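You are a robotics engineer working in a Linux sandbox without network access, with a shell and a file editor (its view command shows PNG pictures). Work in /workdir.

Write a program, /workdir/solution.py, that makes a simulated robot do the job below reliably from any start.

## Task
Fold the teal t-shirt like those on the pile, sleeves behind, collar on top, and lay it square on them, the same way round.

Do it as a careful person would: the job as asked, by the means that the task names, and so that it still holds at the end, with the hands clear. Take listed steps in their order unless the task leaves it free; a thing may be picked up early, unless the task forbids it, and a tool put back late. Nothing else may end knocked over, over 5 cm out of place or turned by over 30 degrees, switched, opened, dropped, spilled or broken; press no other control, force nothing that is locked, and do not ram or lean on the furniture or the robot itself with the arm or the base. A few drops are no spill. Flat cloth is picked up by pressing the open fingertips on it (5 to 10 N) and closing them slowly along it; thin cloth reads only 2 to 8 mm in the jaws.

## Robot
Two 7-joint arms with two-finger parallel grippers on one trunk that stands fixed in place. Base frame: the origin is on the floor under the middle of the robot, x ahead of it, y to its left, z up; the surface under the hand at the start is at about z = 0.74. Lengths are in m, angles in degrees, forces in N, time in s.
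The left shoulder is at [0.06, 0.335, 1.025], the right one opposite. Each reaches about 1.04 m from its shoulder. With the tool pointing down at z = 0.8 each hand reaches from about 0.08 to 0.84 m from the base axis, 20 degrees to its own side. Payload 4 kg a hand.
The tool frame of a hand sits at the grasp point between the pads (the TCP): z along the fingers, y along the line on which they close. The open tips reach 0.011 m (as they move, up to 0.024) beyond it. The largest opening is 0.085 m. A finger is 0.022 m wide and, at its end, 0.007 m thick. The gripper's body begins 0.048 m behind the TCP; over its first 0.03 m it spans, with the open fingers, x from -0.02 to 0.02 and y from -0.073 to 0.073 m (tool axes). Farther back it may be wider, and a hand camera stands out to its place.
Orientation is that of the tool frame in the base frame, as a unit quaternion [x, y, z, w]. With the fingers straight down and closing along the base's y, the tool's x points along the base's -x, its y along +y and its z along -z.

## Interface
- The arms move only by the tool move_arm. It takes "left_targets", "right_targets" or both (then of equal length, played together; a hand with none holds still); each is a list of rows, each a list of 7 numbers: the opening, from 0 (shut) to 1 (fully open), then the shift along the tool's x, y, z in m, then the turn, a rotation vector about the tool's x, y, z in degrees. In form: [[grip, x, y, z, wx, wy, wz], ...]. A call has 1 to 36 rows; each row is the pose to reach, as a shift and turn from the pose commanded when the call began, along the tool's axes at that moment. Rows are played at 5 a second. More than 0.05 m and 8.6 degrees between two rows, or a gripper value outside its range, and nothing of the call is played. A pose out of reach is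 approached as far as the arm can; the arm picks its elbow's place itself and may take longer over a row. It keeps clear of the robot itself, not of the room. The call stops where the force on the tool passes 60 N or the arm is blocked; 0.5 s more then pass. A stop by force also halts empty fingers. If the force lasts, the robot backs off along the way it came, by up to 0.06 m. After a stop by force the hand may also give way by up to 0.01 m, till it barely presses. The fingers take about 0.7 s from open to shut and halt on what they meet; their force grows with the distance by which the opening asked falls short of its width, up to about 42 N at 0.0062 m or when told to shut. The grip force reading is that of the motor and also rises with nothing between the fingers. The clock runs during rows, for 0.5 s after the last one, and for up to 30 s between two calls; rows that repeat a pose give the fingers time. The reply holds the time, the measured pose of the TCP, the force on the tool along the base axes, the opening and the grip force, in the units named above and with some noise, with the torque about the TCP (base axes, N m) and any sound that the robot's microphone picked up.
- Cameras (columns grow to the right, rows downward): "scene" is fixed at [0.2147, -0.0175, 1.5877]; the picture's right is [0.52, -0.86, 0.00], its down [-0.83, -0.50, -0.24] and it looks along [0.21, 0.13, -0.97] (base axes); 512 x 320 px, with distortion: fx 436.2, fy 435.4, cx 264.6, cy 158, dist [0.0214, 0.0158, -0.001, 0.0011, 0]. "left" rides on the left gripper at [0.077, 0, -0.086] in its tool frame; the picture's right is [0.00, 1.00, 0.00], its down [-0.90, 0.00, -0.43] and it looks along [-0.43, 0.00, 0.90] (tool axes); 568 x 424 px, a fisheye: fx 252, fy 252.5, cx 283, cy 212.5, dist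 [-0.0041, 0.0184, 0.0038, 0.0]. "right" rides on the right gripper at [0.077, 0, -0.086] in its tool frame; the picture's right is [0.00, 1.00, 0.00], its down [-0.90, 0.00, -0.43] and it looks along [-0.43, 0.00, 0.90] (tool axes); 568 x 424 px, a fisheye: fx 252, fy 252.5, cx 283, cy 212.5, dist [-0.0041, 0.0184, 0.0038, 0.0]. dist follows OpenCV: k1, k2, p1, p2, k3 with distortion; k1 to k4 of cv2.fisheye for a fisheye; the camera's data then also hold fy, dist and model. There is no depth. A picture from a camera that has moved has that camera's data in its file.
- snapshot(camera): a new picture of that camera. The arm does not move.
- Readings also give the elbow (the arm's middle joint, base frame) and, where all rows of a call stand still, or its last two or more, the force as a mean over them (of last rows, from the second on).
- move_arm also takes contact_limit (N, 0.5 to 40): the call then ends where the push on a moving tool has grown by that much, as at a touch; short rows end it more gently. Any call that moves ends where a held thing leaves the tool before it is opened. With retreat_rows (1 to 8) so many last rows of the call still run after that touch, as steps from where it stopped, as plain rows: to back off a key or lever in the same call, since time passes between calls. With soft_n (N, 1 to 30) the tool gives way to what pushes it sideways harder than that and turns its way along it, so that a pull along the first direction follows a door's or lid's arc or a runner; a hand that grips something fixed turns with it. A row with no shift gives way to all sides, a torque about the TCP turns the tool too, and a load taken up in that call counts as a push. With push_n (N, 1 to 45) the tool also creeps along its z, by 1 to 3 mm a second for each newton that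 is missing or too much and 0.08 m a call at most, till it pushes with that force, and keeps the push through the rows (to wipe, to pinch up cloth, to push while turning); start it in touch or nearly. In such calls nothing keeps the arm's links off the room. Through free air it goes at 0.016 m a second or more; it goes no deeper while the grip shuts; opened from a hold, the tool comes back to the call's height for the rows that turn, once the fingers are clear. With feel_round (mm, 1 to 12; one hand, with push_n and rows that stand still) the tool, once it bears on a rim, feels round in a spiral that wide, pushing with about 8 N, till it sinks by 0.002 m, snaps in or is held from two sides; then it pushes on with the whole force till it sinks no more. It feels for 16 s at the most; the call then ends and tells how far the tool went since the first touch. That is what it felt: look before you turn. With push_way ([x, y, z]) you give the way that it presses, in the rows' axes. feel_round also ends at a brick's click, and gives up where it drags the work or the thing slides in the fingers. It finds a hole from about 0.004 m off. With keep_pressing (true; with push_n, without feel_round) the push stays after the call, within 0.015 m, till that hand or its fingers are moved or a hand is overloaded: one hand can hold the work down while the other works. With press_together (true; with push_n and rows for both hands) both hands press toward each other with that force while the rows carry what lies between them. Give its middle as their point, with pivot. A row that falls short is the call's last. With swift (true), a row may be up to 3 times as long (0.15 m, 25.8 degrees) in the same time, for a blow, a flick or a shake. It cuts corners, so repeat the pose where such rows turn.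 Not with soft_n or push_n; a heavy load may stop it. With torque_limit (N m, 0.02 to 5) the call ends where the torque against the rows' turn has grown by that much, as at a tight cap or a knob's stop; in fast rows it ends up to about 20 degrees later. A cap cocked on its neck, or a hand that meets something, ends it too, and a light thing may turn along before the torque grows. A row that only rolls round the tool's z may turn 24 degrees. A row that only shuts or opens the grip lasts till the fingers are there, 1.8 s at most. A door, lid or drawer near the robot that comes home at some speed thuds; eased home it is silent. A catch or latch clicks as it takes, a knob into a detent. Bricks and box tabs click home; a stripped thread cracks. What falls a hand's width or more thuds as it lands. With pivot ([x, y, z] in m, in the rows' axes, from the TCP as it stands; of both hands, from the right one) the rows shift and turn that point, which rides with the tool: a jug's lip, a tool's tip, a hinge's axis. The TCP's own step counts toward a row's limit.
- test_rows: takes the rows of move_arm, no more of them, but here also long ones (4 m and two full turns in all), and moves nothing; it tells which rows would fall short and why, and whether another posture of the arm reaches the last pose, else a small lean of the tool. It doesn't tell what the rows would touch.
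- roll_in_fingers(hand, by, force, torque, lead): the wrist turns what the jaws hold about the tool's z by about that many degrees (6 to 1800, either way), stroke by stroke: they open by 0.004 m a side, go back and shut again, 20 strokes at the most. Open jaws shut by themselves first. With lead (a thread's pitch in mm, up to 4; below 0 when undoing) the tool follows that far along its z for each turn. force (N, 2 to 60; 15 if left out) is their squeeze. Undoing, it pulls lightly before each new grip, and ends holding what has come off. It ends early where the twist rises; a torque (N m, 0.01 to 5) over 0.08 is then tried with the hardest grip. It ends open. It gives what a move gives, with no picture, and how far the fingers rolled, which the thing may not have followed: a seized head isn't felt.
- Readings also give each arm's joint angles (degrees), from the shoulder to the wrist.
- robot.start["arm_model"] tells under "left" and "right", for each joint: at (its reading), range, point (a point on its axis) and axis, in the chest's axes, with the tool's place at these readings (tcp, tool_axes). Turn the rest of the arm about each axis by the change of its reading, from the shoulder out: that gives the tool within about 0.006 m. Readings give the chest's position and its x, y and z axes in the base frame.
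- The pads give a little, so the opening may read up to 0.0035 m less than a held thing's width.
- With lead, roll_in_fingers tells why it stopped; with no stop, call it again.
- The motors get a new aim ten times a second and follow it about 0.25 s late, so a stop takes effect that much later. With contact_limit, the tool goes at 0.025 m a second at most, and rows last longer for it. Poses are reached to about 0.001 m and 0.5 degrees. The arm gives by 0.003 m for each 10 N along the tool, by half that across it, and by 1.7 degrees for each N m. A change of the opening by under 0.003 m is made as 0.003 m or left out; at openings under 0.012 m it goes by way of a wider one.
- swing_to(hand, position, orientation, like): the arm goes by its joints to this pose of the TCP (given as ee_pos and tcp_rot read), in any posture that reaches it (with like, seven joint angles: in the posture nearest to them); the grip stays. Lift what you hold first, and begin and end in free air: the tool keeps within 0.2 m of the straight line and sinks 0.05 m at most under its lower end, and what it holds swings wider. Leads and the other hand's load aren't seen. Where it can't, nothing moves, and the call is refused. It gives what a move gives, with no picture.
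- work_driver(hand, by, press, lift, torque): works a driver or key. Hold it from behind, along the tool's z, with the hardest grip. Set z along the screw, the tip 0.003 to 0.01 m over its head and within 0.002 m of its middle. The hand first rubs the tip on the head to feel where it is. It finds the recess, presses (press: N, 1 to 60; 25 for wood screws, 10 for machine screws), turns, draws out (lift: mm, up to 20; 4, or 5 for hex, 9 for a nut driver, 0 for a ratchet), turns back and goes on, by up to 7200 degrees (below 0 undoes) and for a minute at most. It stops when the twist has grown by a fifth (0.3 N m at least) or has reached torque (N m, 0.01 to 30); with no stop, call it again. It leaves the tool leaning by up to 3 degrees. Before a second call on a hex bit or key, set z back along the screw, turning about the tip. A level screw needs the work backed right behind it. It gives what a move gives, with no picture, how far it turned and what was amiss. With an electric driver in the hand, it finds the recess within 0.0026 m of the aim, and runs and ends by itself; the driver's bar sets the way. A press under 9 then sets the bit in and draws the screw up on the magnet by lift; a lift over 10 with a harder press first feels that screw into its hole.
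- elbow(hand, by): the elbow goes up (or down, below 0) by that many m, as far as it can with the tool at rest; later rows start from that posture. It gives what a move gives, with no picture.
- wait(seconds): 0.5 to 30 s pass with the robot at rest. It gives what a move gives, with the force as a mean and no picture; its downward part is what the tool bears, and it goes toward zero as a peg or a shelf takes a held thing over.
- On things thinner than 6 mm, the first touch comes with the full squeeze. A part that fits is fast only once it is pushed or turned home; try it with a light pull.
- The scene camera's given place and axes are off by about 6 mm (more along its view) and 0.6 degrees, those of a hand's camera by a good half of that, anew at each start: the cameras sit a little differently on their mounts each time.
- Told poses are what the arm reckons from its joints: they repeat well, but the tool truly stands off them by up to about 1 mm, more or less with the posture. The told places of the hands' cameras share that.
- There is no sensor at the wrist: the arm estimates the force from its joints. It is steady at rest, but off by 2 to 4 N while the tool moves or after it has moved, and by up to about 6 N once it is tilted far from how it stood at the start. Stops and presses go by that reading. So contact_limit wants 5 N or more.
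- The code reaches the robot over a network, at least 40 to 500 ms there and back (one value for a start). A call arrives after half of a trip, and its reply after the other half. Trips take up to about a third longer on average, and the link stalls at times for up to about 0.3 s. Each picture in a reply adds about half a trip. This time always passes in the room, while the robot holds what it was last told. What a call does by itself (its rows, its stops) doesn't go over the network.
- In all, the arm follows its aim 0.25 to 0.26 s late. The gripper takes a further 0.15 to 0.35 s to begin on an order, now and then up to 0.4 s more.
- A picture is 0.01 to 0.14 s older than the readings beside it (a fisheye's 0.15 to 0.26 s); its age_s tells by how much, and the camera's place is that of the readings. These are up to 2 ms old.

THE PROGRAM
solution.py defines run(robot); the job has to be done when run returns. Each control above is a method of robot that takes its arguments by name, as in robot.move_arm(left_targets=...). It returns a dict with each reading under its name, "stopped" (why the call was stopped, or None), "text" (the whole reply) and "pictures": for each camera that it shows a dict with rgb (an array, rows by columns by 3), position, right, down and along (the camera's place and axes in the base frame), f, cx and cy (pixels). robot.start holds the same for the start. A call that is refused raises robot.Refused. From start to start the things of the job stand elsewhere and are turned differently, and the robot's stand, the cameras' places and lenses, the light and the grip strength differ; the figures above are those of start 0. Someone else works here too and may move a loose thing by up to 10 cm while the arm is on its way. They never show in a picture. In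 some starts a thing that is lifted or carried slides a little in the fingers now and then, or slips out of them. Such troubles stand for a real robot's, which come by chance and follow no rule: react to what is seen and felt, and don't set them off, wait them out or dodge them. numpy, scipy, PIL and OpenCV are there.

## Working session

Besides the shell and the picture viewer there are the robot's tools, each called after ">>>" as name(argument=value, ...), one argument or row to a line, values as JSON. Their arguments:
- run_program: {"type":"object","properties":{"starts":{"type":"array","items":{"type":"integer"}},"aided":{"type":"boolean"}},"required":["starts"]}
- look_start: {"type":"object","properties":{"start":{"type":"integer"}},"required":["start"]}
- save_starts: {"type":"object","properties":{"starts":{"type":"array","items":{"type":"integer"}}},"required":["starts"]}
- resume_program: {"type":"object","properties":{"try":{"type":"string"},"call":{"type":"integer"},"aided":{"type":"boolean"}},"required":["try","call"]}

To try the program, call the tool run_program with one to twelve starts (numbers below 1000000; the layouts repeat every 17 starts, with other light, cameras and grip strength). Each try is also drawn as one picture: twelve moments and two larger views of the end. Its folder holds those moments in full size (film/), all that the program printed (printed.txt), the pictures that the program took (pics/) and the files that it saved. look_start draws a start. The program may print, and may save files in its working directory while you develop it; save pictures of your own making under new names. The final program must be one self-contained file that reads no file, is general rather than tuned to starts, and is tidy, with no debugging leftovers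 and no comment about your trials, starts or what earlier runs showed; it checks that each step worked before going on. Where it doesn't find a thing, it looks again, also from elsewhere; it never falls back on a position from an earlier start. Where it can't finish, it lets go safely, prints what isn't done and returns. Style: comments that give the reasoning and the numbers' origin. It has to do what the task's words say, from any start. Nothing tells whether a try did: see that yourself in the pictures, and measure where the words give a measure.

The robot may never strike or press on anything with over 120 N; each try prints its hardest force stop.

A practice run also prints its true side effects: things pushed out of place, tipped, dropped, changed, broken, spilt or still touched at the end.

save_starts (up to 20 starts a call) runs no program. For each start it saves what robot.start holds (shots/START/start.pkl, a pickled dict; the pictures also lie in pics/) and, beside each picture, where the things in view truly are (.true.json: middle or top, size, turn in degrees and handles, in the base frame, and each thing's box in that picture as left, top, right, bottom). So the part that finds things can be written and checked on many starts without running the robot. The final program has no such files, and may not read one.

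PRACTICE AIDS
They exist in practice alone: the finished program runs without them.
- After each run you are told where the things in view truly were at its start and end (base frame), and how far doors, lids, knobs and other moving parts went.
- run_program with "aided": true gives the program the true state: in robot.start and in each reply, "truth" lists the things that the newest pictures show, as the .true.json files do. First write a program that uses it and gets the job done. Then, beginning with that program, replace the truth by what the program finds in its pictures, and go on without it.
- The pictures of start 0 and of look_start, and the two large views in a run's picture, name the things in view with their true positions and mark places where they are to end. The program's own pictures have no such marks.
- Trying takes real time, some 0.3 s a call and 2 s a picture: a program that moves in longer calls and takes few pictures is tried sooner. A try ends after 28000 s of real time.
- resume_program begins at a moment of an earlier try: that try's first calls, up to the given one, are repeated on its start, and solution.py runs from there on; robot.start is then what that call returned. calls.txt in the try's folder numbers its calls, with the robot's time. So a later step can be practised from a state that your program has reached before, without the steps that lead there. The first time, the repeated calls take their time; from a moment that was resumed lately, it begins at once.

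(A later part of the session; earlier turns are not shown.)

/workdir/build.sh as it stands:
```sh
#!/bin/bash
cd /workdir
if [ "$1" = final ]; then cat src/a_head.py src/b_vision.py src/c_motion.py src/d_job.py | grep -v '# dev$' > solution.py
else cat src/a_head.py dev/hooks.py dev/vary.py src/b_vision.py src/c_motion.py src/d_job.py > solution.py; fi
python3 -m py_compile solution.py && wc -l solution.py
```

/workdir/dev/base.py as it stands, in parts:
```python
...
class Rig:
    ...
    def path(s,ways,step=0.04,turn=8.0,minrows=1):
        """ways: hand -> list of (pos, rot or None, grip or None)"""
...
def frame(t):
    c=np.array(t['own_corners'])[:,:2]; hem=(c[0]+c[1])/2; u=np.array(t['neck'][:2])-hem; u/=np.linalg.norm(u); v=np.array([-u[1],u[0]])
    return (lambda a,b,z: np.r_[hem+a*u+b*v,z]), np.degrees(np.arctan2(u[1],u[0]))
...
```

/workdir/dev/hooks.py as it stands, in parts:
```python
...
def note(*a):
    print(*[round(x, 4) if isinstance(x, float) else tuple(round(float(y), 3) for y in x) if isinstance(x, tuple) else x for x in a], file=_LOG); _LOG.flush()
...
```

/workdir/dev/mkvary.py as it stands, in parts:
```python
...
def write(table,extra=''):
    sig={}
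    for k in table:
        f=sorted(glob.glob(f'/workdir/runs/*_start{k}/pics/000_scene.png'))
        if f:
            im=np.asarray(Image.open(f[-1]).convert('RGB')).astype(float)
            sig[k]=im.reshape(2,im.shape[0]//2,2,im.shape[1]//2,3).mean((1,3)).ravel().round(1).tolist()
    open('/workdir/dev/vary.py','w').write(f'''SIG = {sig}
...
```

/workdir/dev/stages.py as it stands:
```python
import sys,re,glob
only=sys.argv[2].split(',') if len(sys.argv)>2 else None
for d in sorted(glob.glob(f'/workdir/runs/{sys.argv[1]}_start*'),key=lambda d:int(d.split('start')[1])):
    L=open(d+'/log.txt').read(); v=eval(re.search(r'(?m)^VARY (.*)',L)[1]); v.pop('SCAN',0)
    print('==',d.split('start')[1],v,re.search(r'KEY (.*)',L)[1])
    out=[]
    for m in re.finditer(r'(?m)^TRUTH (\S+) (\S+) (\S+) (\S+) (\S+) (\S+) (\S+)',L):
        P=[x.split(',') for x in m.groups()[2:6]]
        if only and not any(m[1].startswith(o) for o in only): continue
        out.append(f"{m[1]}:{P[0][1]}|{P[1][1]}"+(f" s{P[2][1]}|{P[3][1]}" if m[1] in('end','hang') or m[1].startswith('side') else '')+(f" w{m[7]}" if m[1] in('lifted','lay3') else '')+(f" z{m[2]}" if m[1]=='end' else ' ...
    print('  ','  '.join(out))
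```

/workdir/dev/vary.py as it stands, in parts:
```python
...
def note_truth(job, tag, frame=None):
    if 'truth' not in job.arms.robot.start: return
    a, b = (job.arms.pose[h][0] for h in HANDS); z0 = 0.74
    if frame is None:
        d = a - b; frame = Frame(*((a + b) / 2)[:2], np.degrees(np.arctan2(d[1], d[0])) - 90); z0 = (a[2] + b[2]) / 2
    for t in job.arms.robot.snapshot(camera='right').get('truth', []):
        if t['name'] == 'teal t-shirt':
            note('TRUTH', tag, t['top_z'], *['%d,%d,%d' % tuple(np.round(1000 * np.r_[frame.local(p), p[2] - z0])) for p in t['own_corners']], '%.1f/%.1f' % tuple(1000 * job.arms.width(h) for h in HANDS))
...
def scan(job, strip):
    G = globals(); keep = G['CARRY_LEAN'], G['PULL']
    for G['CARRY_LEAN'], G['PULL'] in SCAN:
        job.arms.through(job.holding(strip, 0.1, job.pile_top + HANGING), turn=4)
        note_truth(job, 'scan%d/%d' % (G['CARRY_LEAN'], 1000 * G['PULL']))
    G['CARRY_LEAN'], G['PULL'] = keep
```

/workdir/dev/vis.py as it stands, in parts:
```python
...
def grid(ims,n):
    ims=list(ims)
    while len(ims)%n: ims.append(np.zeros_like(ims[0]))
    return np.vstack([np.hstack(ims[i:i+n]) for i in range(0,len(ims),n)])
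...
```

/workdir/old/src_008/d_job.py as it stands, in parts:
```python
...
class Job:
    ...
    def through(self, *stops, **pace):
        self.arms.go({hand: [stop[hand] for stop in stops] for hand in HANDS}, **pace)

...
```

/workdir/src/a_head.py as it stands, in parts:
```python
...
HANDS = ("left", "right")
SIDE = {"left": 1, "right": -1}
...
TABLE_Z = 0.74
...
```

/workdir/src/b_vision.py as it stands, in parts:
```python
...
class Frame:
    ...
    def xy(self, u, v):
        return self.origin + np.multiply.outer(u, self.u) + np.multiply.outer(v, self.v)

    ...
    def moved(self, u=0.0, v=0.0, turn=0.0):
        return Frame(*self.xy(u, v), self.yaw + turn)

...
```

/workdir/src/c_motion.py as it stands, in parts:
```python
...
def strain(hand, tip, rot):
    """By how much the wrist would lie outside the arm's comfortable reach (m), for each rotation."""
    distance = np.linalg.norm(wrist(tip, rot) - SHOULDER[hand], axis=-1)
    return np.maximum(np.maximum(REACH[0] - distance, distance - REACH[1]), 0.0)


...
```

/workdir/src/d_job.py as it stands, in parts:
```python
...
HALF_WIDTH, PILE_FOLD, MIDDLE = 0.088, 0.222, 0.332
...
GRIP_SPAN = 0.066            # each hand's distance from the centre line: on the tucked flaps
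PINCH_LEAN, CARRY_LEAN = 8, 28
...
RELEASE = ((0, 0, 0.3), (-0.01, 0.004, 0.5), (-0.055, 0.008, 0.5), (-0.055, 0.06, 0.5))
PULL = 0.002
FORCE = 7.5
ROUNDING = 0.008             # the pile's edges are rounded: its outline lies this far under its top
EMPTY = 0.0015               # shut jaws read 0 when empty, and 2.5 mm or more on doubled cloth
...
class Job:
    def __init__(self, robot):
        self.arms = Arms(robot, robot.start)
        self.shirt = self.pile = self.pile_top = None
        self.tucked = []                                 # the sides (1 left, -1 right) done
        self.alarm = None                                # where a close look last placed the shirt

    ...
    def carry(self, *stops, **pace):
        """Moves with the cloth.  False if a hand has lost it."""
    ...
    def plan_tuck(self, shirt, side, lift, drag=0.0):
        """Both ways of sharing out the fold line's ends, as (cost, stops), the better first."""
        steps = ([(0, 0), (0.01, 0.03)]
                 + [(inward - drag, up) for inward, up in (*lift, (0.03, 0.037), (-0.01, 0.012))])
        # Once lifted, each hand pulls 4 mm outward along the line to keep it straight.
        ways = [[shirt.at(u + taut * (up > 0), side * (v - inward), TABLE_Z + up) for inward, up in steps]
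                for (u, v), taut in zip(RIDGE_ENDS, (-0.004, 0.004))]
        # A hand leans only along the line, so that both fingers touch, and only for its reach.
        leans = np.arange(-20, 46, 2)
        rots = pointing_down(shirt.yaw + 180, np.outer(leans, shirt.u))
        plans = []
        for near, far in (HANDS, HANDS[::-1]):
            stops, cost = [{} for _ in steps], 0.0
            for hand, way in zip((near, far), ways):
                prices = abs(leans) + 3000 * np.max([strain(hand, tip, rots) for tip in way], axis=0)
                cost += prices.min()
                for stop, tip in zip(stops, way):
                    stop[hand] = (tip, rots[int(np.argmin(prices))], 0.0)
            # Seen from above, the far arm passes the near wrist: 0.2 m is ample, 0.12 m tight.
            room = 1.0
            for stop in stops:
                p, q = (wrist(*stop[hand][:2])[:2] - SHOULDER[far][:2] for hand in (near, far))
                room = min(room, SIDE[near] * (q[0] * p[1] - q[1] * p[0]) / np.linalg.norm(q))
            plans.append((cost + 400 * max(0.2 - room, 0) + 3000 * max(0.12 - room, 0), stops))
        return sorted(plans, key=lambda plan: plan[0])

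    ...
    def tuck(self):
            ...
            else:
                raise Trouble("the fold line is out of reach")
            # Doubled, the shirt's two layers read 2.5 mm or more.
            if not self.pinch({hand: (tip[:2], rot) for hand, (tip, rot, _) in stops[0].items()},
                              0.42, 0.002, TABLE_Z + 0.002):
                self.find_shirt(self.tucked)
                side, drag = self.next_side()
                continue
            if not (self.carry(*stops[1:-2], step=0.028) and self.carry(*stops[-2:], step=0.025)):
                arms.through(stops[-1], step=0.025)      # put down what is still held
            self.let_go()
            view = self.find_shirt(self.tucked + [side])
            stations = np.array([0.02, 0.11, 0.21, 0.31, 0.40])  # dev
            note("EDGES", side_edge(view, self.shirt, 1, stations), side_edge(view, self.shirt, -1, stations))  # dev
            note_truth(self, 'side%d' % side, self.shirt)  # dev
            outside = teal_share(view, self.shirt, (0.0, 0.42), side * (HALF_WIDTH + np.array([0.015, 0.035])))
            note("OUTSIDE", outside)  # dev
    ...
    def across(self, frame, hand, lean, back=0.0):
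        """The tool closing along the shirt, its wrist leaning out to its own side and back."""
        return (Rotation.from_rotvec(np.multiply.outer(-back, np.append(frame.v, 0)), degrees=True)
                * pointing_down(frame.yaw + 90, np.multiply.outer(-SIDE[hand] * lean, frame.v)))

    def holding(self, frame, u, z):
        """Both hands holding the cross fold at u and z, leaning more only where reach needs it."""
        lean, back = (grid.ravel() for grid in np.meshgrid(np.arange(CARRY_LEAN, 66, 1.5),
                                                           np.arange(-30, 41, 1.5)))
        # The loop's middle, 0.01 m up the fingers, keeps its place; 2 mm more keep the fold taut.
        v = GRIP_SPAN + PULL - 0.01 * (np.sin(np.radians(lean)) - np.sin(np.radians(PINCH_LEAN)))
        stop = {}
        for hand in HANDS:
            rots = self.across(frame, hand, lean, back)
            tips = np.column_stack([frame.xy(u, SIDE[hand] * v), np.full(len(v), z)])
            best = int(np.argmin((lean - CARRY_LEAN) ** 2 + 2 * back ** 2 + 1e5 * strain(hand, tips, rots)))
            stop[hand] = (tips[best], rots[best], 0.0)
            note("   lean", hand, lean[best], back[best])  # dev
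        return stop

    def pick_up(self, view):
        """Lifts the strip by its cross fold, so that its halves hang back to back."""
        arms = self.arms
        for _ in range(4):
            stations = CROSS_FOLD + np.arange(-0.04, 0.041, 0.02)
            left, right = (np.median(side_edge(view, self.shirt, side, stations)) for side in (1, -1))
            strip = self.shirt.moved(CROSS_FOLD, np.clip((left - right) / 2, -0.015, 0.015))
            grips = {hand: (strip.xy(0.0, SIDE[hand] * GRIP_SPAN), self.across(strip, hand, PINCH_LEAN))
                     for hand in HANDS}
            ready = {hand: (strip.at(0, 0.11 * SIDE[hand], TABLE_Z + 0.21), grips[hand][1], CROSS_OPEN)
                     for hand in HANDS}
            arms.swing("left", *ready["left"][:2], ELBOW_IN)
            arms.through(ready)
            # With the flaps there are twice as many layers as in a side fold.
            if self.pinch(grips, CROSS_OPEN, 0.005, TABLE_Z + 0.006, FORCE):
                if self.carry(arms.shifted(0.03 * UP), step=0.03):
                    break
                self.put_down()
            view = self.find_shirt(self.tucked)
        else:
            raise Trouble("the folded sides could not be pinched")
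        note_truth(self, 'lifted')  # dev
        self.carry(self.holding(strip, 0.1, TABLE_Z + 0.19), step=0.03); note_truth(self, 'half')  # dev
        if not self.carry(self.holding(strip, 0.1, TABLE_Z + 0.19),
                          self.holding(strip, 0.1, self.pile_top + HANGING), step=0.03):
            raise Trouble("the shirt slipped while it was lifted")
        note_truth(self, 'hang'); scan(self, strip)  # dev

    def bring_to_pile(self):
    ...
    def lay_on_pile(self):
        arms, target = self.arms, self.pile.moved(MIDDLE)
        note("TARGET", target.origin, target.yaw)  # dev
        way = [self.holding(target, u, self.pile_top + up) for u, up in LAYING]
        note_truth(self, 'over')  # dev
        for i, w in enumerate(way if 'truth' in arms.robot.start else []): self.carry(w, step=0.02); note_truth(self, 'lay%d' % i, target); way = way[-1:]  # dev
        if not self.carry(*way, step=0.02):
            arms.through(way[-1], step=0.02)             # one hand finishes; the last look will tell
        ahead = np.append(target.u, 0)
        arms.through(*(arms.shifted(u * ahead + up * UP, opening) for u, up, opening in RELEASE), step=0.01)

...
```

>>> run_program(
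  starts=[137,138,139,140,141,142,143,144,145,146,147,148],
  aided=true,
)

```text
start 137: the program ran to its end; ended at 138 s after 74 calls; force stops 0; side effects: none; picture: runs/012_start137/film.png
truly, at the start (base frame, m): teal t-shirt middle [0.524, 0.147, 0.742], its own corners (two of the hem, then the upper outer ends) [[0.289, 0.309, 0.742], [0.296, -0.024, 0.742], [0.644, -0.103, 0.743], [0.634, 0.402, 0.743]], the middle of its top edge [0.727, 0.151, 0.742], 100% lying open; folded teal t-shirt middle [0.495, -0.373, 0.771], turned -105.0 degrees; folded teal t-shirt middle [0.504, -0.373, 0.75], turned -107.0 degrees
truly, at the end (base frame, m): teal t-shirt middle [0.486, -0.367, 0.795], its own corners (two of the hem, then the upper outer ends) [[0.596, -0.369, 0.79], [0.582, -0.434, 0.791], [0.53, -0.385, 0.788], [0.513, -0.428, 0.798]], the middle of its top edge [0.595, -0.39, 0.79], 27% lying open; folded teal t-shirt middle [0.495, -0.373, 0.771], turned -105.0 degrees; folded teal t-shirt middle [0.504, -0.373, 0.75], turned -107.0 degrees; duster middle [0.36, -0.609, 0.761], its own corners [[0.443, -0.545, 0.746], [0.435, -0.634, 0.741], [0.361, -0.695, 0.741], [0.356, -0.546, 0.768]], 24% lying open
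Done: the shirt lies folded on the pile.

start 138: the program ran to its end; ended at 163 s after 74 calls; force stops 0; side effects: none; picture: runs/012_start138/film.png
truly, at the start (base frame, m): teal t-shirt middle [0.509, 0.065, 0.742], its own corners (two of the hem, then the upper outer ends) [[0.288, 0.245, 0.742], [0.268, -0.087, 0.742], [0.608, -0.194, 0.743], [0.639, 0.309, 0.743]], the middle of its top edge [0.712, 0.052, 0.742], 100% lying open; folded teal t-shirt middle [0.401, -0.438, 0.771], turned -80.0 degrees; folded teal t-shirt middle [0.412, -0.426, 0.75], turned -83.0 degrees
truly, at the end (base frame, m): teal t-shirt middle [0.401, -0.435, 0.797], its own corners (two of the hem, then the upper outer ends) [[0.477, -0.411, 0.792], [0.48, -0.439, 0.796], [0.431, -0.36, 0.796], [0.446, -0.427, 0.797]], the middle of its top edge [0.514, -0.414, 0.78], 26% lying open; folded teal t-shirt middle [0.412, -0.426, 0.75], turned -83.0 degrees; folded teal t-shirt middle [0.401, -0.438, 0.771], turned -80.0 degrees; duster middle [0.36, -0.709, 0.761], its own corners [[0.443, -0.645, 0.746], [0.435, -0.734, 0.741], [0.361, -0.795, 0.741], [0.356, -0.646, 0.768]], 24% lying open
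Done: the shirt lies folded on the pile.

start 139: the program ran to its end; ended at 138 s after 74 calls; force stops 0; side effects: none; picture: runs/012_start139/film.png
truly, at the start (base frame, m): teal t-shirt middle [0.499, 0.023, 0.742], its own corners (two of the hem, then the upper outer ends) [[0.282, 0.208, 0.742], [0.255, -0.124, 0.742], [0.593, -0.238, 0.743], [0.632, 0.264, 0.742]], the middle of its top edge [0.701, 0.006, 0.742], 100% lying open; folded teal t-shirt middle [0.429, -0.441, 0.771], turned -93.0 degrees; folded teal t-shirt middle [0.439, -0.441, 0.75], turned -95.0 degrees
truly, at the end (base frame, m): teal t-shirt middle [0.425, -0.438, 0.798], its own corners (two of the hem, then the upper outer ends) [[0.534, -0.419, 0.791], [0.52, -0.465, 0.792], [0.464, -0.375, 0.803], [0.47, -0.435, 0.795]], the middle of its top edge [0.532, -0.446, 0.783], 26% lying open; folded teal t-shirt middle [0.439, -0.441, 0.75], turned -95.0 degrees; folded teal t-shirt middle [0.429, -0.441, 0.771], turned -93.0 degrees; duster middle [0.36, -0.709, 0.761], its own corners [[0.444, -0.645, 0.746], [0.436, -0.734, 0.741], [0.361, -0.795, 0.741], [0.356, -0.646, 0.768]], 24% lying open
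Done: the shirt lies folded on the pile.

start 140: the program ran to its end; ended at 165 s after 74 calls; force stops 0; side effects: none; picture: runs/012_start140/film.png
truly, at the start (base frame, m): teal t-shirt middle [0.535, 0.048, 0.742], its own corners (two of the hem, then the upper outer ends) [[0.252, 0.089, 0.742], [0.406, -0.206, 0.742], [0.752, -0.123, 0.743], [0.52, 0.325, 0.743]], the middle of its top edge [0.715, 0.141, 0.742], 100% lying open; folded teal t-shirt middle [0.436, -0.436, 0.771], turned -78.0 degrees; folded teal t-shirt middle [0.446, -0.424, 0.75], turned -80.0 degrees
truly, at the end (base frame, m): teal t-shirt middle [0.432, -0.434, 0.796], its own corners (two of the hem, then the upper outer ends) [[0.524, -0.377, 0.791], [0.527, -0.443, 0.786], [0.472, -0.421, 0.795], [0.477, -0.483, 0.802]], the middle of its top edge [0.539, -0.407, 0.783], 27% lying open; folded teal t-shirt middle [0.446, -0.424, 0.75], turned -80.0 degrees; folded teal t-shirt middle [0.436, -0.436, 0.771], turned -78.0 degrees; duster middle [0.36, -0.709, 0.761], its own corners [[0.443, -0.645, 0.746], [0.435, -0.734, 0.741], [0.361, -0.795, 0.741], [0.356, -0.646, 0.768]], 24% lying open
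Done: the shirt lies folded on the pile.

start 141: the program ran to its end; ended at 146 s after 90 calls; force stops 0; side effects: none; picture: runs/012_start141/film.png
truly, at the start (base frame, m): teal t-shirt middle [0.476, 0.061, 0.742], its own corners (two of the hem, then the upper outer ends) [[0.22, 0.187, 0.742], [0.275, -0.141, 0.742], [0.629, -0.169, 0.742], [0.548, 0.329, 0.743]], the middle of its top edge [0.676, 0.094, 0.742], 100% lying open; folded teal t-shirt middle [0.423, -0.408, 0.771], turned -114.0 degrees; folded teal t-shirt middle [0.432, -0.403, 0.75], turned -116.0 degrees
truly, at the end (base frame, m): teal t-shirt middle [0.426, -0.406, 0.795], its own corners (two of the hem, then the upper outer ends) [[0.56, -0.348, 0.756], [0.503, -0.475, 0.786], [0.464, -0.43, 0.797], [0.491, -0.426, 0.795]], the middle of its top edge [0.518, -0.46, 0.783], 30% lying open; folded teal t-shirt middle [0.423, -0.407, 0.771], turned -114.0 degrees; folded teal t-shirt middle [0.432, -0.403, 0.75], turned -116.0 degrees; duster middle [0.36, -0.709, 0.761], its own corners [[0.443, -0.645, 0.746], [0.435, -0.734, 0.741], [0.361, -0.795, 0.741], [0.356, -0.646, 0.768]], 24% lying open
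Done: the shirt lies folded on the pile.

start 142: the program ran to its end; ended at 149 s after 90 calls; force stops 0; side effects: none; picture: runs/012_start142/film.png
truly, at the start (base frame, m): teal t-shirt middle [0.504, -0.009, 0.742], its own corners (two of the hem, then the upper outer ends) [[0.278, 0.165, 0.742], [0.267, -0.167, 0.742], [0.61, -0.265, 0.743], [0.627, 0.239, 0.743]], the middle of its top edge [0.707, -0.016, 0.742], 100% lying open; folded teal t-shirt middle [0.475, -0.461, 0.771], turned -71.0 degrees; folded teal t-shirt middle [0.483, -0.451, 0.75], turned -73.0 degrees
truly, at the end (base frame, m): teal t-shirt middle [0.47, -0.461, 0.797], its own corners (two of the hem, then the upper outer ends) [[0.561, -0.399, 0.788], [0.579, -0.468, 0.787], [0.499, -0.401, 0.802], [0.517, -0.436, 0.789]], the middle of its top edge [0.57, -0.423, 0.787], 27% lying open; folded teal t-shirt middle [0.483, -0.451, 0.75], turned -73.0 degrees; folded teal t-shirt middle [0.475, -0.461, 0.771], turned -71.0 degrees; duster middle [0.36, -0.709, 0.761], its own corners [[0.444, -0.645, 0.746], [0.436, -0.734, 0.741], [0.361, -0.795, 0.741], [0.356, -0.646, 0.768]], 24% lying open
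Done: the shirt lies folded on the pile.

start 143: the program ran to its end; ended at 132 s after 55 calls; force stops 0; side effects: none; picture: runs/012_start143/film.png
truly, at the start (base frame, m): teal t-shirt middle [0.483, 0.043, 0.742], its own corners (two of the hem, then the upper outer ends) [[0.248, 0.204, 0.742], [0.255, -0.129, 0.742], [0.604, -0.206, 0.743], [0.592, 0.298, 0.743]], the middle of its top edge [0.686, 0.048, 0.742], 100% lying open; folded teal t-shirt middle [0.413, -0.462, 0.771], turned -102.0 degrees; folded teal t-shirt middle [0.423, -0.464, 0.75], turned -104.0 degrees
truly, at the end (base frame, m): teal t-shirt middle [0.564, 0.046, 0.77], its own corners (two of the hem, then the upper outer ends) [[0.509, 0.078, 0.741], [0.516, 0.055, 0.742], [0.612, 0.089, 0.755], [0.535, 0.023, 0.741]], the middle of its top edge [0.622, 0.046, 0.741], 15% lying open
Not done: a pose was out of reach

start 144: the program ran to its end; ended at 161 s after 93 calls; force stops 0; side effects: none; picture: runs/012_start144/film.png
truly, at the start (base frame, m): teal t-shirt middle [0.466, 0.043, 0.742], its own corners (two of the hem, then the upper outer ends) [[0.212, 0.172, 0.742], [0.263, -0.157, 0.742], [0.617, -0.188, 0.743], [0.54, 0.31, 0.743]], the middle of its top edge [0.666, 0.074, 0.742], 100% lying open; folded teal t-shirt middle [0.439, -0.426, 0.771], turned -88.0 degrees; folded teal t-shirt middle [0.449, -0.421, 0.75], turned -91.0 degrees
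truly, at the end (base frame, m): teal t-shirt middle [0.438, -0.427, 0.796], its own corners (two of the hem, then the upper outer ends) [[0.536, -0.377, 0.788], [0.536, -0.474, 0.788], [0.491, -0.438, 0.787], [0.492, -0.468, 0.803]], the middle of its top edge [0.548, -0.419, 0.783], 27% lying open; folded teal t-shirt middle [0.439, -0.426, 0.771], turned -88.0 degrees; folded teal t-shirt middle [0.449, -0.421, 0.75], turned -91.0 degrees; duster middle [0.36, -0.709, 0.761], its own corners [[0.443, -0.645, 0.746], [0.435, -0.734, 0.741], [0.361, -0.795, 0.741], [0.356, -0.646, 0.768]], 24% lying open
Done: the shirt lies folded on the pile.

start 145: the program ran to its end; ended at 154 s after 90 calls; force stops 0; side effects: none; picture: runs/012_start145/film.png
truly, at the start (base frame, m): teal t-shirt middle [0.479, 0.047, 0.742], its own corners (two of the hem, then the upper outer ends) [[0.215, 0.155, 0.742], [0.293, -0.168, 0.742], [0.649, -0.171, 0.743], [0.532, 0.32, 0.743]], the middle of its top edge [0.676, 0.095, 0.742], 100% lying open; folded teal t-shirt middle [0.361, -0.436, 0.771], turned -75.0 degrees; folded teal t-shirt middle [0.371, -0.424, 0.75], turned -77.0 degrees
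truly, at the end (base frame, m): teal t-shirt middle [0.348, -0.437, 0.796], its own corners (two of the hem, then the upper outer ends) [[0.412, -0.375, 0.793], [0.456, -0.448, 0.788], [0.384, -0.389, 0.797], [0.405, -0.472, 0.805]], the middle of its top edge [0.448, -0.405, 0.783], 27% lying open; folded teal t-shirt middle [0.371, -0.424, 0.75], turned -77.0 degrees; folded teal t-shirt middle [0.361, -0.436, 0.771], turned -75.0 degrees; duster middle [0.36, -0.709, 0.761], its own corners [[0.443, -0.645, 0.746], [0.435, -0.734, 0.741], [0.361, -0.795, 0.741], [0.356, -0.646, 0.768]], 24% lying open
Done: the shirt lies folded on the pile.

start 146: the program ran to its end; ended at 149 s after 90 calls; force stops 0; side effects: none; picture: runs/012_start146/film.png
truly, at the start (base frame, m): teal t-shirt middle [0.468, 0.082, 0.742], its own corners (two of the hem, then the upper outer ends) [[0.22, 0.223, 0.742], [0.255, -0.108, 0.742], [0.609, -0.157, 0.743], [0.556, 0.345, 0.743]], the middle of its top edge [0.67, 0.103, 0.742], 100% lying open; folded teal t-shirt middle [0.507, -0.373, 0.771], turned -88.0 degrees; folded teal t-shirt middle [0.518, -0.368, 0.75], turned -90.0 degrees
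truly, at the end (base frame, m): teal t-shirt middle [0.481, -0.375, 0.796], its own corners (two of the hem, then the upper outer ends) [[0.565, -0.363, 0.801], [0.581, -0.381, 0.794], [0.538, -0.354, 0.802], [0.524, -0.425, 0.801]], the middle of its top edge [0.585, -0.381, 0.796], 26% lying open; folded teal t-shirt middle [0.518, -0.368, 0.75], turned -90.0 degrees; folded teal t-shirt middle [0.507, -0.373, 0.771], turned -88.0 degrees; duster middle [0.36, -0.659, 0.761], its own corners [[0.443, -0.595, 0.746], [0.435, -0.684, 0.741], [0.361, -0.745, 0.741], [0.356, -0.596, 0.768]], 24% lying open
Done: the shirt lies folded on the pile.

start 147: the program ran to its end; ended at 150 s after 90 calls; force stops 0; side effects: none; picture: runs/012_start147/film.png
truly, at the start (base frame, m): teal t-shirt middle [0.512, 0.012, 0.742], its own corners (two of the hem, then the upper outer ends) [[0.234, 0.079, 0.742], [0.36, -0.23, 0.742], [0.713, -0.179, 0.743], [0.523, 0.288, 0.743]], the middle of its top edge [0.7, 0.088, 0.742], 100% lying open; folded teal t-shirt middle [0.427, -0.363, 0.771], turned -116.0 degrees; folded teal t-shirt middle [0.436, -0.359, 0.75], turned -119.0 degrees
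truly, at the end (base frame, m): teal t-shirt middle [0.424, -0.359, 0.797], its own corners (two of the hem, then the upper outer ends) [[0.515, -0.37, 0.792], [0.49, -0.446, 0.788], [0.465, -0.38, 0.794], [0.438, -0.433, 0.808]], the middle of its top edge [0.525, -0.398, 0.783], 26% lying open; folded teal t-shirt middle [0.427, -0.363, 0.771], turned -116.0 degrees; folded teal t-shirt middle [0.436, -0.359, 0.75], turned -119.0 degrees
Done: the shirt lies folded on the pile.

start 148: the program ran to its end; ended at 147 s after 90 calls; force stops 0; side effects: none; picture: runs/012_start148/film.png
truly, at the start (base frame, m): teal t-shirt middle [0.496, -0.026, 0.742], its own corners (two of the hem, then the upper outer ends) [[0.256, 0.128, 0.742], [0.274, -0.204, 0.742], [0.624, -0.272, 0.743], [0.597, 0.232, 0.743]], the middle of its top edge [0.699, -0.015, 0.742], 100% lying open; folded teal t-shirt middle [0.417, -0.383, 0.771], turned -122.0 degrees; folded teal t-shirt middle [0.425, -0.381, 0.75], turned -125.0 degrees
truly, at the end (base frame, m): teal t-shirt middle [0.414, -0.373, 0.795], its own corners (two of the hem, then the upper outer ends) [[0.518, -0.407, 0.786], [0.482, -0.462, 0.788], [0.462, -0.406, 0.791], [0.431, -0.436, 0.804]], the middle of its top edge [0.512, -0.413, 0.789], 27% lying open; folded teal t-shirt middle [0.417, -0.383, 0.771], turned -122.0 degrees; folded teal t-shirt middle [0.425, -0.381, 0.75], turned -125.0 degrees; duster middle [0.36, -0.709, 0.761], its own corners [[0.443, -0.645, 0.746], [0.435, -0.734, 0.741], [0.361, -0.795, 0.741], [0.356, -0.646, 0.768]], 24% lying open
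Done: the shirt lies folded on the pile.
```

```bash
cd /workdir; python3 dev/stages.py 012
```

```text
== 137 {} 137
   side-1:170|-23 s67|253  side1:20|-24 s73|-67  lifted:36|-24 w8.0/8.0  half:31|-23  hang:28|-19 s1|-55  over:21|-26  lay0:23|-23  lay1:24|-45  lay2:28|-38  lay3:30|-39 w8.5/8.0  end:29|-37 s-3|-49 z0.815
== 138 {} 138
   side1:28|-176 s-258|-64  side-1:28|-22 s65|-72  lifted:39|-37 w7.3/8.0  half:12|-12  hang:11|-14 s68|-4  over:12|-16  lay0:14|-17  lay1:20|-18  lay2:12|-18  lay3:8|-19 w7.3/8.0  end:8|-20 s66|-3 z0.822
== 139 {} 139
   side1:21|-167 s-252|-74  side-1:25|-24 s68|-74  lifted:41|-31 w7.7/7.7  half:22|-15  hang:22|-16 s67|-3  over:18|-16  lay0:18|-19  lay1:25|-27  lay2:25|-22  lay3:25|-23 w7.7/7.7  end:25|-22 s66|6 z0.821
== 140 {} 140
   side-1:159|-17 s73|251  side1:30|-30 s70|-66  lifted:33|-34 w7.1/6.8  half:25|-20  hang:22|-18 s7|-67  over:26|-20  lay0:25|-22  lay1:30|-29  lay2:35|-26  lay3:34|-30 w7.1/7.1  end:35|-30 s3|-59 z0.815
== 141 {} 141
   side-1:147|-23 s66|245  side1:46|-44 s65|-64  lifted:54|-42 w6.0/7.3  half:47|-20  hang:69|-20 s-8|-41  scan8/2:96|-50  scan18/2:82|-33  scan28/2:68|-24  scan38/2:67|-20  scan48/2:70|-11  scan28/2:93|-31  scan28/-6:93|-23  scan28/2:95|-31  over:93|-28  lay0:87|-30  lay1:82|-39  lay2:91|-36  lay3:107|-32 w5.7/7.3  end:106|-33 s-7|7 z0.818
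== 142 {'GRIP_SPAN': 0.056} 142
   side1:55|-161 s-250|-74  side-1:70|-30 s68|-75  lifted:72|-34 w7.6/8.0  half:17|-12  hang:12|-11 s62|0  scan8/2:50|-46  scan18/2:26|-27  scan28/2:7|-11  scan38/2:6|-9  scan48/2:8|-8  scan28/2:28|-34  scan28/-6:22|-29  scan28/2:23|-31  over:15|-27  lay0:20|-27  lay1:28|-39  lay2:28|-42  lay3:30|-41 w7.6/8.0  end:30|-41 s49|10 z0.819
== 143 {'GRIP_SPAN': 0.046} 143
   side1:27|-166 s-251|-76  side-1:36|-23 s69|-75  lifted:42|-21 w7.0/6.7
== 144 {'GRIP_SPAN': 0.076} 144
   side-1:161|-32 s69|249  side1:28|-29 s69|-69  lifted:40|-31 w6.7/7.7  half:37|-27  hang:35|-27 s-5|-57  scan8/2:43|-47  scan18/2:40|-40  scan28/2:35|-37  scan38/2:37|-36  scan48/2:36|-38  scan28/2:41|-46  scan28/-6:41|-47  scan28/2:40|-48  over:44|-42  lay0:45|-41  lay1:44|-46  lay2:42|-50  lay3:42|-56 w6.7/7.7  end:42|-55 s-17|-47 z0.817
== 145 {'CROSS_OPEN': 0.9} 145
   side-1:164|-26 s67|249  side1:33|-27 s74|-69  lifted:47|-44 w8.3/6.7  half:22|-13  hang:17|-17 s16|-72  scan8/2:45|-43  scan18/2:32|-26  scan28/2:25|-20  scan38/2:23|-18  scan48/2:26|-18  scan28/2:32|-34  scan28/-6:33|-29  scan28/2:34|-31  over:31|-33  lay0:35|-31  lay1:37|-42  lay2:38|-39  lay3:43|-40 w8.3/6.7  end:43|-39 s37|-48 z0.817
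== 146 {'CROSS_OPEN': 0.9, 'GRIP_SPAN': 0.056} 146
   side-1:165|-27 s69|250  side1:24|-20 s72|-66  lifted:35|-21 w8.8/8.1  half:19|10  hang:16|7 s22|-61  scan8/2:50|-24  scan18/2:31|-8  scan28/2:12|6  scan38/2:4|4  scan48/2:4|4  scan28/2:23|-4  scan28/-6:16|-1  scan28/2:21|-6  over:6|-1  lay0:8|1  lay1:16|-9  lay2:13|-17  lay3:7|-13 w8.8/8.1  end:7|-12 s17|-54 z0.82
== 147 {'FORCE': 10} 147
   side-1:173|-24 s62|256  side1:21|-14 s69|-71  lifted:27|-17 w7.5/7.3  half:16|-17  hang:20|-16 s10|-68  scan8/2:45|-31  scan18/2:30|-25  scan28/2:21|-20  scan38/2:17|-22  scan48/2:18|-23  scan28/2:32|-34  scan28/-6:31|-32  scan28/2:32|-37  over:30|-40  lay0:30|-38  lay1:35|-56  lay2:30|-52  lay3:32|-48 w7.5/6.8  end:32|-48 s1|-58 z0.819
== 148 {'FORCE': 10, 'GRIP_SPAN': 0.056} 148
   side-1:169|-20 s65|255  side1:28|-19 s73|-69  lifted:35|-19 w7.2/7.5  half:17|0  hang:19|4 s12|-60  scan8/2:58|-29  scan18/2:33|-16  scan28/2:17|-6  scan38/2:13|-5  scan48/2:9|-9  scan28/2:28|-22  scan28/-6:23|-22  scan28/2:25|-24  over:21|-23  lay0:18|-28  lay1:17|-43  lay2:24|-39  lay3:28|-37 w6.8/7.5  end:30|-36 s2|-40 z0.816
```

```bash
cd /workdir; python3 dev/endview.py 012 137 138 139 140 141 142 147 148 144; grep -h "CHECK" runs/012_start14[1]/log.txt; grep -A3 "NOT ARR" runs/012_start143/log.txt | cut -c1-400; python3 - <<'E'
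import cv2
a=cv2.imread('/tmp/a.png'); b=cv2.imread('/tmp/b.png'); print(a.shape,b.shape)
import numpy as np
b=cv2.resize(b,(a.shape[1],int(b.shape[0]*a.shape[1]/b.shape[1])))
c=np.vstack([a,b]); cv2.imwrite('/tmp/c.png',cv2.resize(c,None,fx=0.75,fy=0.75,interpolation=cv2.INTER_AREA))
E
```

```text
CHECK 0.0181 (0.587, 0.825) 0.0006
NOT ARRIVED time_s: 118.0
left_ee_pos: [0.561, 0.0804, 0.9497]
left_tcp_rot: [0.693, -0.691, 0.144, 0.148]
left_ft_force: [0.6, 1.5, -0.3]
(800, 1750, 3) (891, 1518, 3)
```

View /tmp/c.png

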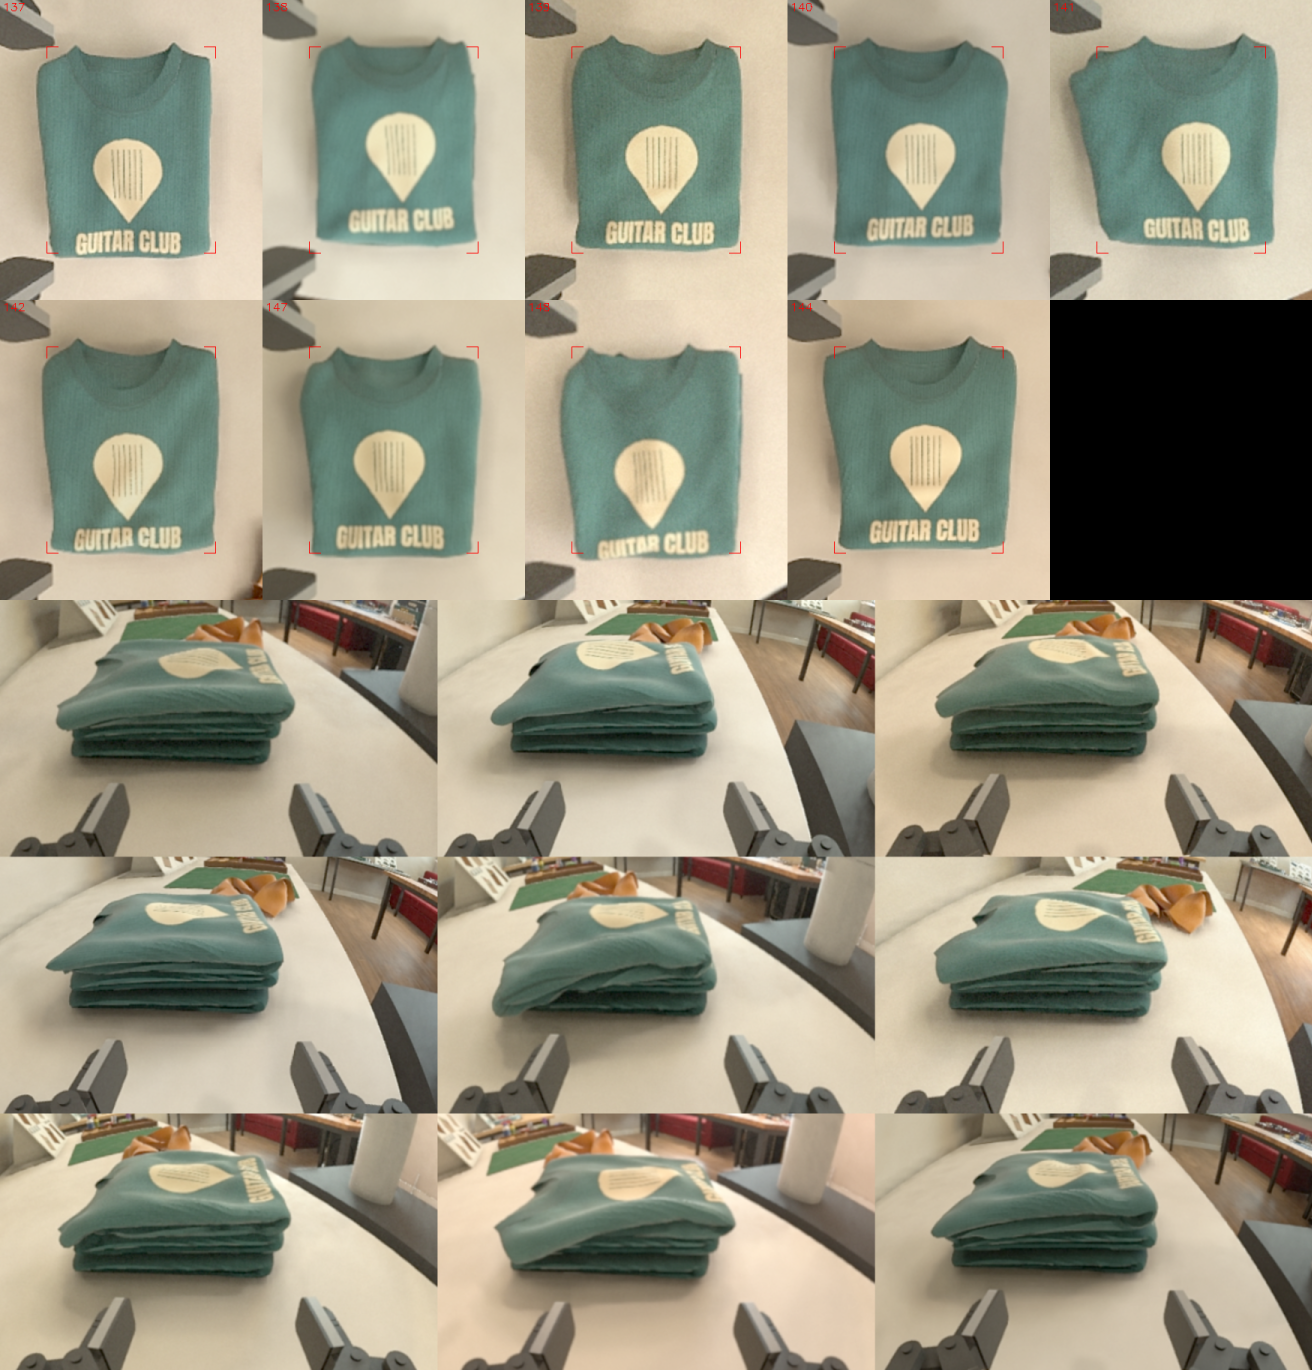

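```bash
cd /workdir; sed -n '/^PINCH.*$/,$p' runs/012_start143/log.txt | tail -40 | grep -vE "^(left|right|chest|time)" | cut -c1-300 | tail -16;  grep "lean" runs/011_start1{37,38,39,40}/log.txt | awk '{printf "%s %s/%s  ", substr($3,1,1),$4,$5} NR%16==0{print ""}'
```

```text
  t=101.3 | l [0.462, 0.161, 0.973] F[2.1, -2.0, -0.1] w0.054 g0.0 q[30, 20, 18, 98, -15, 62, 83] | r [0.464, -0.065, 0.971] F[-1.0, 0.3, -0.6] w0.0548 g0.1 q[24, 25, -7, 90, -4, 62, -118] E0.26 
  t=103.0 | l [0.463, 0.103, 0.804] F[1.6, 9.0, 0.1] w0.054 g0.0 q[30, 37, 10, 107, -26, 36, 88] | r [0.464, -0.008, 0.803] F[-1.4, -10.9, 2.1] w0.0548 g0.1 q[28, 42, -9, 97, -4, 37, -121] E0.21 
HOVER 0.0039 (0.741, 0.757) (0.701, 0.766)
  t=104.7 | l [0.465, 0.104, 0.776] F[2.6, 19.4, -2.0] w0.054 g0.0 q[28, 40, 8, 108, -26, 31, 89] | r [0.466, -0.008, 0.774] F[-0.7, -22.5, 1.1] w0.0548 g0.1 q[28, 45, -9, 97, -3, 33, -121] E0.21 
  t=114.4 | l [0.466, 0.102, 0.769] F[-1.9, 19.6, 5.7] w0.0078 g8.4 q[26, 41, 5, 108, -27, 29, 91] | r [0.466, -0.006, 0.769] F[-1.4, -21.5, 4.6] w0.007 g9.3 q[28, 45, -9, 98, -4, 32, -121] E0.21 
PINCH [(0.0078, 8.4), (0.007, 9.3)]
  t=115.5 | l [0.465, 0.102, 0.795] F[1.5, 25.6, -1.9] w0.007 g7.4 q[28, 38, 7, 108, -26, 33, 89] | r [0.466, -0.006, 0.795] F[-2.2, -23.2, -2.5] w0.0067 g8.5 q[28, 42, -8, 97, -4, 35, -120] E0.21 
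HELD [0.007, 0.0067]
TRUTH lifted 0.795 -196,42,-29 -191,-21,-29 110,65,-21 97,-78,-30 7.0/6.7
   lean left 28.0 0.0
   lean right 28.0 0.0
  t=118.0 | l [0.561, 0.08, 0.95] F[0.6, 1.5, -0.3] w0.007 g7.2 q[17, 34, 6, 82, -30, 62, 91] | r [0.561, 0.017, 0.952] F[-0.9, -1.4, -0.7] w0.0067 g8.7 q[15, 40, -15, 74, -14, 58, -109] E0.26 
NOT ARRIVED time_s: 118.0
  t=126.9 | l [0.562, 0.081, 0.79] F[0.9, -0.5, 3.2] w0.007 g7.6 q[14, 48, 0, 91, -37, 42, 104] | r [0.562, 0.018, 0.789] F[-0.7, -1.3, 1.9] w0.0067 g8.2 q[14, 52, -17, 83, -15, 38, -102] E0.26 stopped in row 4 (left hand): the force on the tool changed by as much as was asked; the commanded pose no
  t=129.5 | l [0.561, 0.08, 0.848] F[0.5, -2.2, -0.9] w0.03 g0.1 q[15, 42, 2, 89, -34, 48, 99] | r [0.561, 0.018, 0.848] F[-1.8, -1.7, -2.3] w0.03 g0.0 q[15, 47, -16, 81, -15, 44, -104] E0.26 
  t=131.6 | l [0.561, 0.08, 0.961] F[0.7, -2.6, -0.3] w0.03 g0.1 q[17, 34, 5, 81, -30, 63, 90] | r [0.561, 0.018, 0.96] F[-1.3, -2.2, 0.2] w0.03 g0.1 q[16, 39, -14, 73, -15, 59, -109] E0.27 
l 28.0/0.0  r 28.0/0.0  l 28.0/0.0  r 28.0/0.0  l 44.5/30.0  r 28.0/0.0  l 41.5/27.0  r 28.0/0.0  l 34.0/6.0  r 28.0/0.0  l 28.0/0.0  r 28.0/0.0  l 28.0/0.0  r 28.0/0.0  l 34.0/3.0  r 28.0/0.0  
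l 28.0/0.0  r 28.0/0.0  l 28.0/0.0  r 28.0/0.0  l 34.0/1.5  r 28.0/0.0  l 31.0/1.5  r 28.0/0.0  l 28.0/0.0  r 28.0/0.0  l 28.0/0.0  r 28.0/0.0  l 28.0/0.0  r 28.0/0.0  l 28.0/0.0  r 28.0/0.0  
l 28.0/0.0  r 28.0/0.0  l 28.0/0.0  r 28.0/0.0  l 47.5/10.5  r 28.0/0.0  l 47.5/4.5  r 28.0/0.0  l 29.5/0.0  r 28.0/0.0  l 28.0/0.0  r 28.0/0.0  l 28.0/0.0  r 28.0/0.0  l 29.5/0.0  r 28.0/0.0  
l 28.0/0.0  r 28.0/1.5  l 28.0/0.0  r 28.0/7.5  l 35.5/3.0  r 28.0/0.0  l 34.0/0.0  r 28.0/0.0  l 28.0/0.0  r 28.0/0.0  l 28.0/0.0  r 28.0/0.0  l 28.0/0.0  r 28.0/0.0  l 28.0/0.0  r 28.0/0.0  
```

```bash
cd /workdir; grep -B1 "^PINCH" runs/012_start14{2,6,8}/log.txt | grep "t=" | sed -E 's/ q\[[^]]*\]//g' | cut -c14-190 | awk 'NR%3==0'; python3 - <<'E'
import sys; sys.path.insert(0,'dev'); import mkvary
V=[dict(GRIP_SPAN=0.060,PINCH_LEAN=8,CARRY_LEAN=28,FORCE=7.5),dict(GRIP_SPAN=0.060,PINCH_LEAN=8,CARRY_LEAN=36,FORCE=9.5),dict(GRIP_SPAN=0.056,PINCH_LEAN=12,CARRY_LEAN=36,FORCE=9.5)]
TL=[((0.03, 0.037), (-0.01, 0.012)),((0.085,0.075),(0.04, 0.035), (-0.01, 0.012))]
T={k:dict(V[i%3],TAIL=TL[i//3%2]) for i,k in enumerate(range(137,149))}
mkvary.write(T)
s=open('src/d_job.py').read()
s=s.replace("(*lift, (0.03, 0.037), (-0.01, 0.012))","(*lift, *TAIL)")
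s=s.replace("PULL = 0.002\n","PULL = 0.002\nTAIL = ((0.03, 0.037), (-0.01, 0.012))\n")
s=s.replace("self.carry(*stops[1:-2], step=0.028) and self.carry(*stops[-2:], step=0.025)","self.carry(*stops[1:-len(TAIL)], step=0.028) and self.carry(*stops[-len(TAIL):], step=0.025)")
s=s.replace("        self.carry(self.holding(strip, 0.1, TABLE_Z + 0.19), step=0.03); note_truth(self, 'half')  # dev\n","")
s=s.replace("        note_truth(self, 'hang'); scan(self, strip)  # dev\n","")
s=s.replace("        note_truth(self, 'lifted')  # dev\n","")
s=s.replace("""        for i, w in enumerate(way if 'truth' in arms.robot.start else []): self.carry(w, step=0.02); note_truth(self, 'lay%d' % i, target); way = way[-1:]  # dev\n""","")
a=s.index('    def holding'); b=s.index('    def pick_up')
s=s[:a]+'''    def holding(self, frame, u, z):
        """Both hands holding the cross fold at u and z.  Leaning out turns the gripped cloth so
        that the hanging flaps swing inward and stay shut.  A hand leans further where its reach
        needs it, but never back again: the cloth would turn in the jaws and the flap open."""
        stop = {}
        for hand in HANDS:
            lean, back = (grid.ravel() for grid in np.meshgrid(np.arange(self.lean[hand], 66, 1.5),
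                                                               np.arange(-30, 41, 1.5)))
            # The loop's middle, 0.01 m up the fingers, keeps its place; 2 mm more keep the fold taut.
            v = GRIP_SPAN + PULL - 0.01 * (np.sin(np.radians(lean)) - np.sin(np.radians(PINCH_LEAN)))
            rots = self.across(frame, hand, lean, back)
            tips = np.column_stack([frame.xy(u, SIDE[hand] * v), np.full(len(v), z)])
            best = int(np.argmin((lean - CARRY_LEAN) ** 2 + 2 * back ** 2 + 1e5 * strain(hand, tips, rots)))
            stop[hand], self.lean[hand] = (tips[best], rots[best], 0.0), lean[best]
            note("   lean", hand, lean[best], back[best])  # dev
        return stop

'''+s[b:]
s=s.replace('''        self.alarm = None  ''','''        self.lean = dict.fromkeys(HANDS, CARRY_LEAN)
        self.alarm = None  ''')
s=s.replace('''        arms, target = self.arms, self.pile.moved(MIDDLE)
        arms.through({hand: (tip, rot, 1.0)''','''        arms, target = self.arms, self.pile.moved(MIDDLE)
        self.lean = dict.fromkeys(HANDS, CARRY_LEAN)
        arms.through({hand: (tip, rot, 1.0)''')
open('src/d_job.py','w').write(s)
E
sed -i "s/if m\[1\] in('lifted','lay3')/if m[1] in('lifted','lay3','over')/" dev/stages.py; ./build.sh
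```

```text
t142/log.txt-  t=110.6 | l [0.5, 0.047, 0.769] F[0.6, -0.1, 7.0] w0.0076 g13.4 | r [0.494, -0.069, 0.769] F[1.4, -2.3, 7.5] w0.0084 g11.2 E0.18 
t146/log.txt-  t=107.1 | l [0.443, 0.139, 0.769] F[1.6, -1.2, 9.6] w0.0088 g28.8 | r [0.455, 0.026, 0.769] F[-2.0, -1.6, 8.1] w0.0081 g30.8 E0.24 
t148/log.txt-  t=102.5 | l [0.482, 0.021, 0.769] F[-0.3, 2.4, 9.9] w0.0075 g23.5 | r [0.489, -0.092, 0.769] F[-0.1, -3.7, 9.2] w0.0075 g14.8 E0.17 
761 solution.py
```

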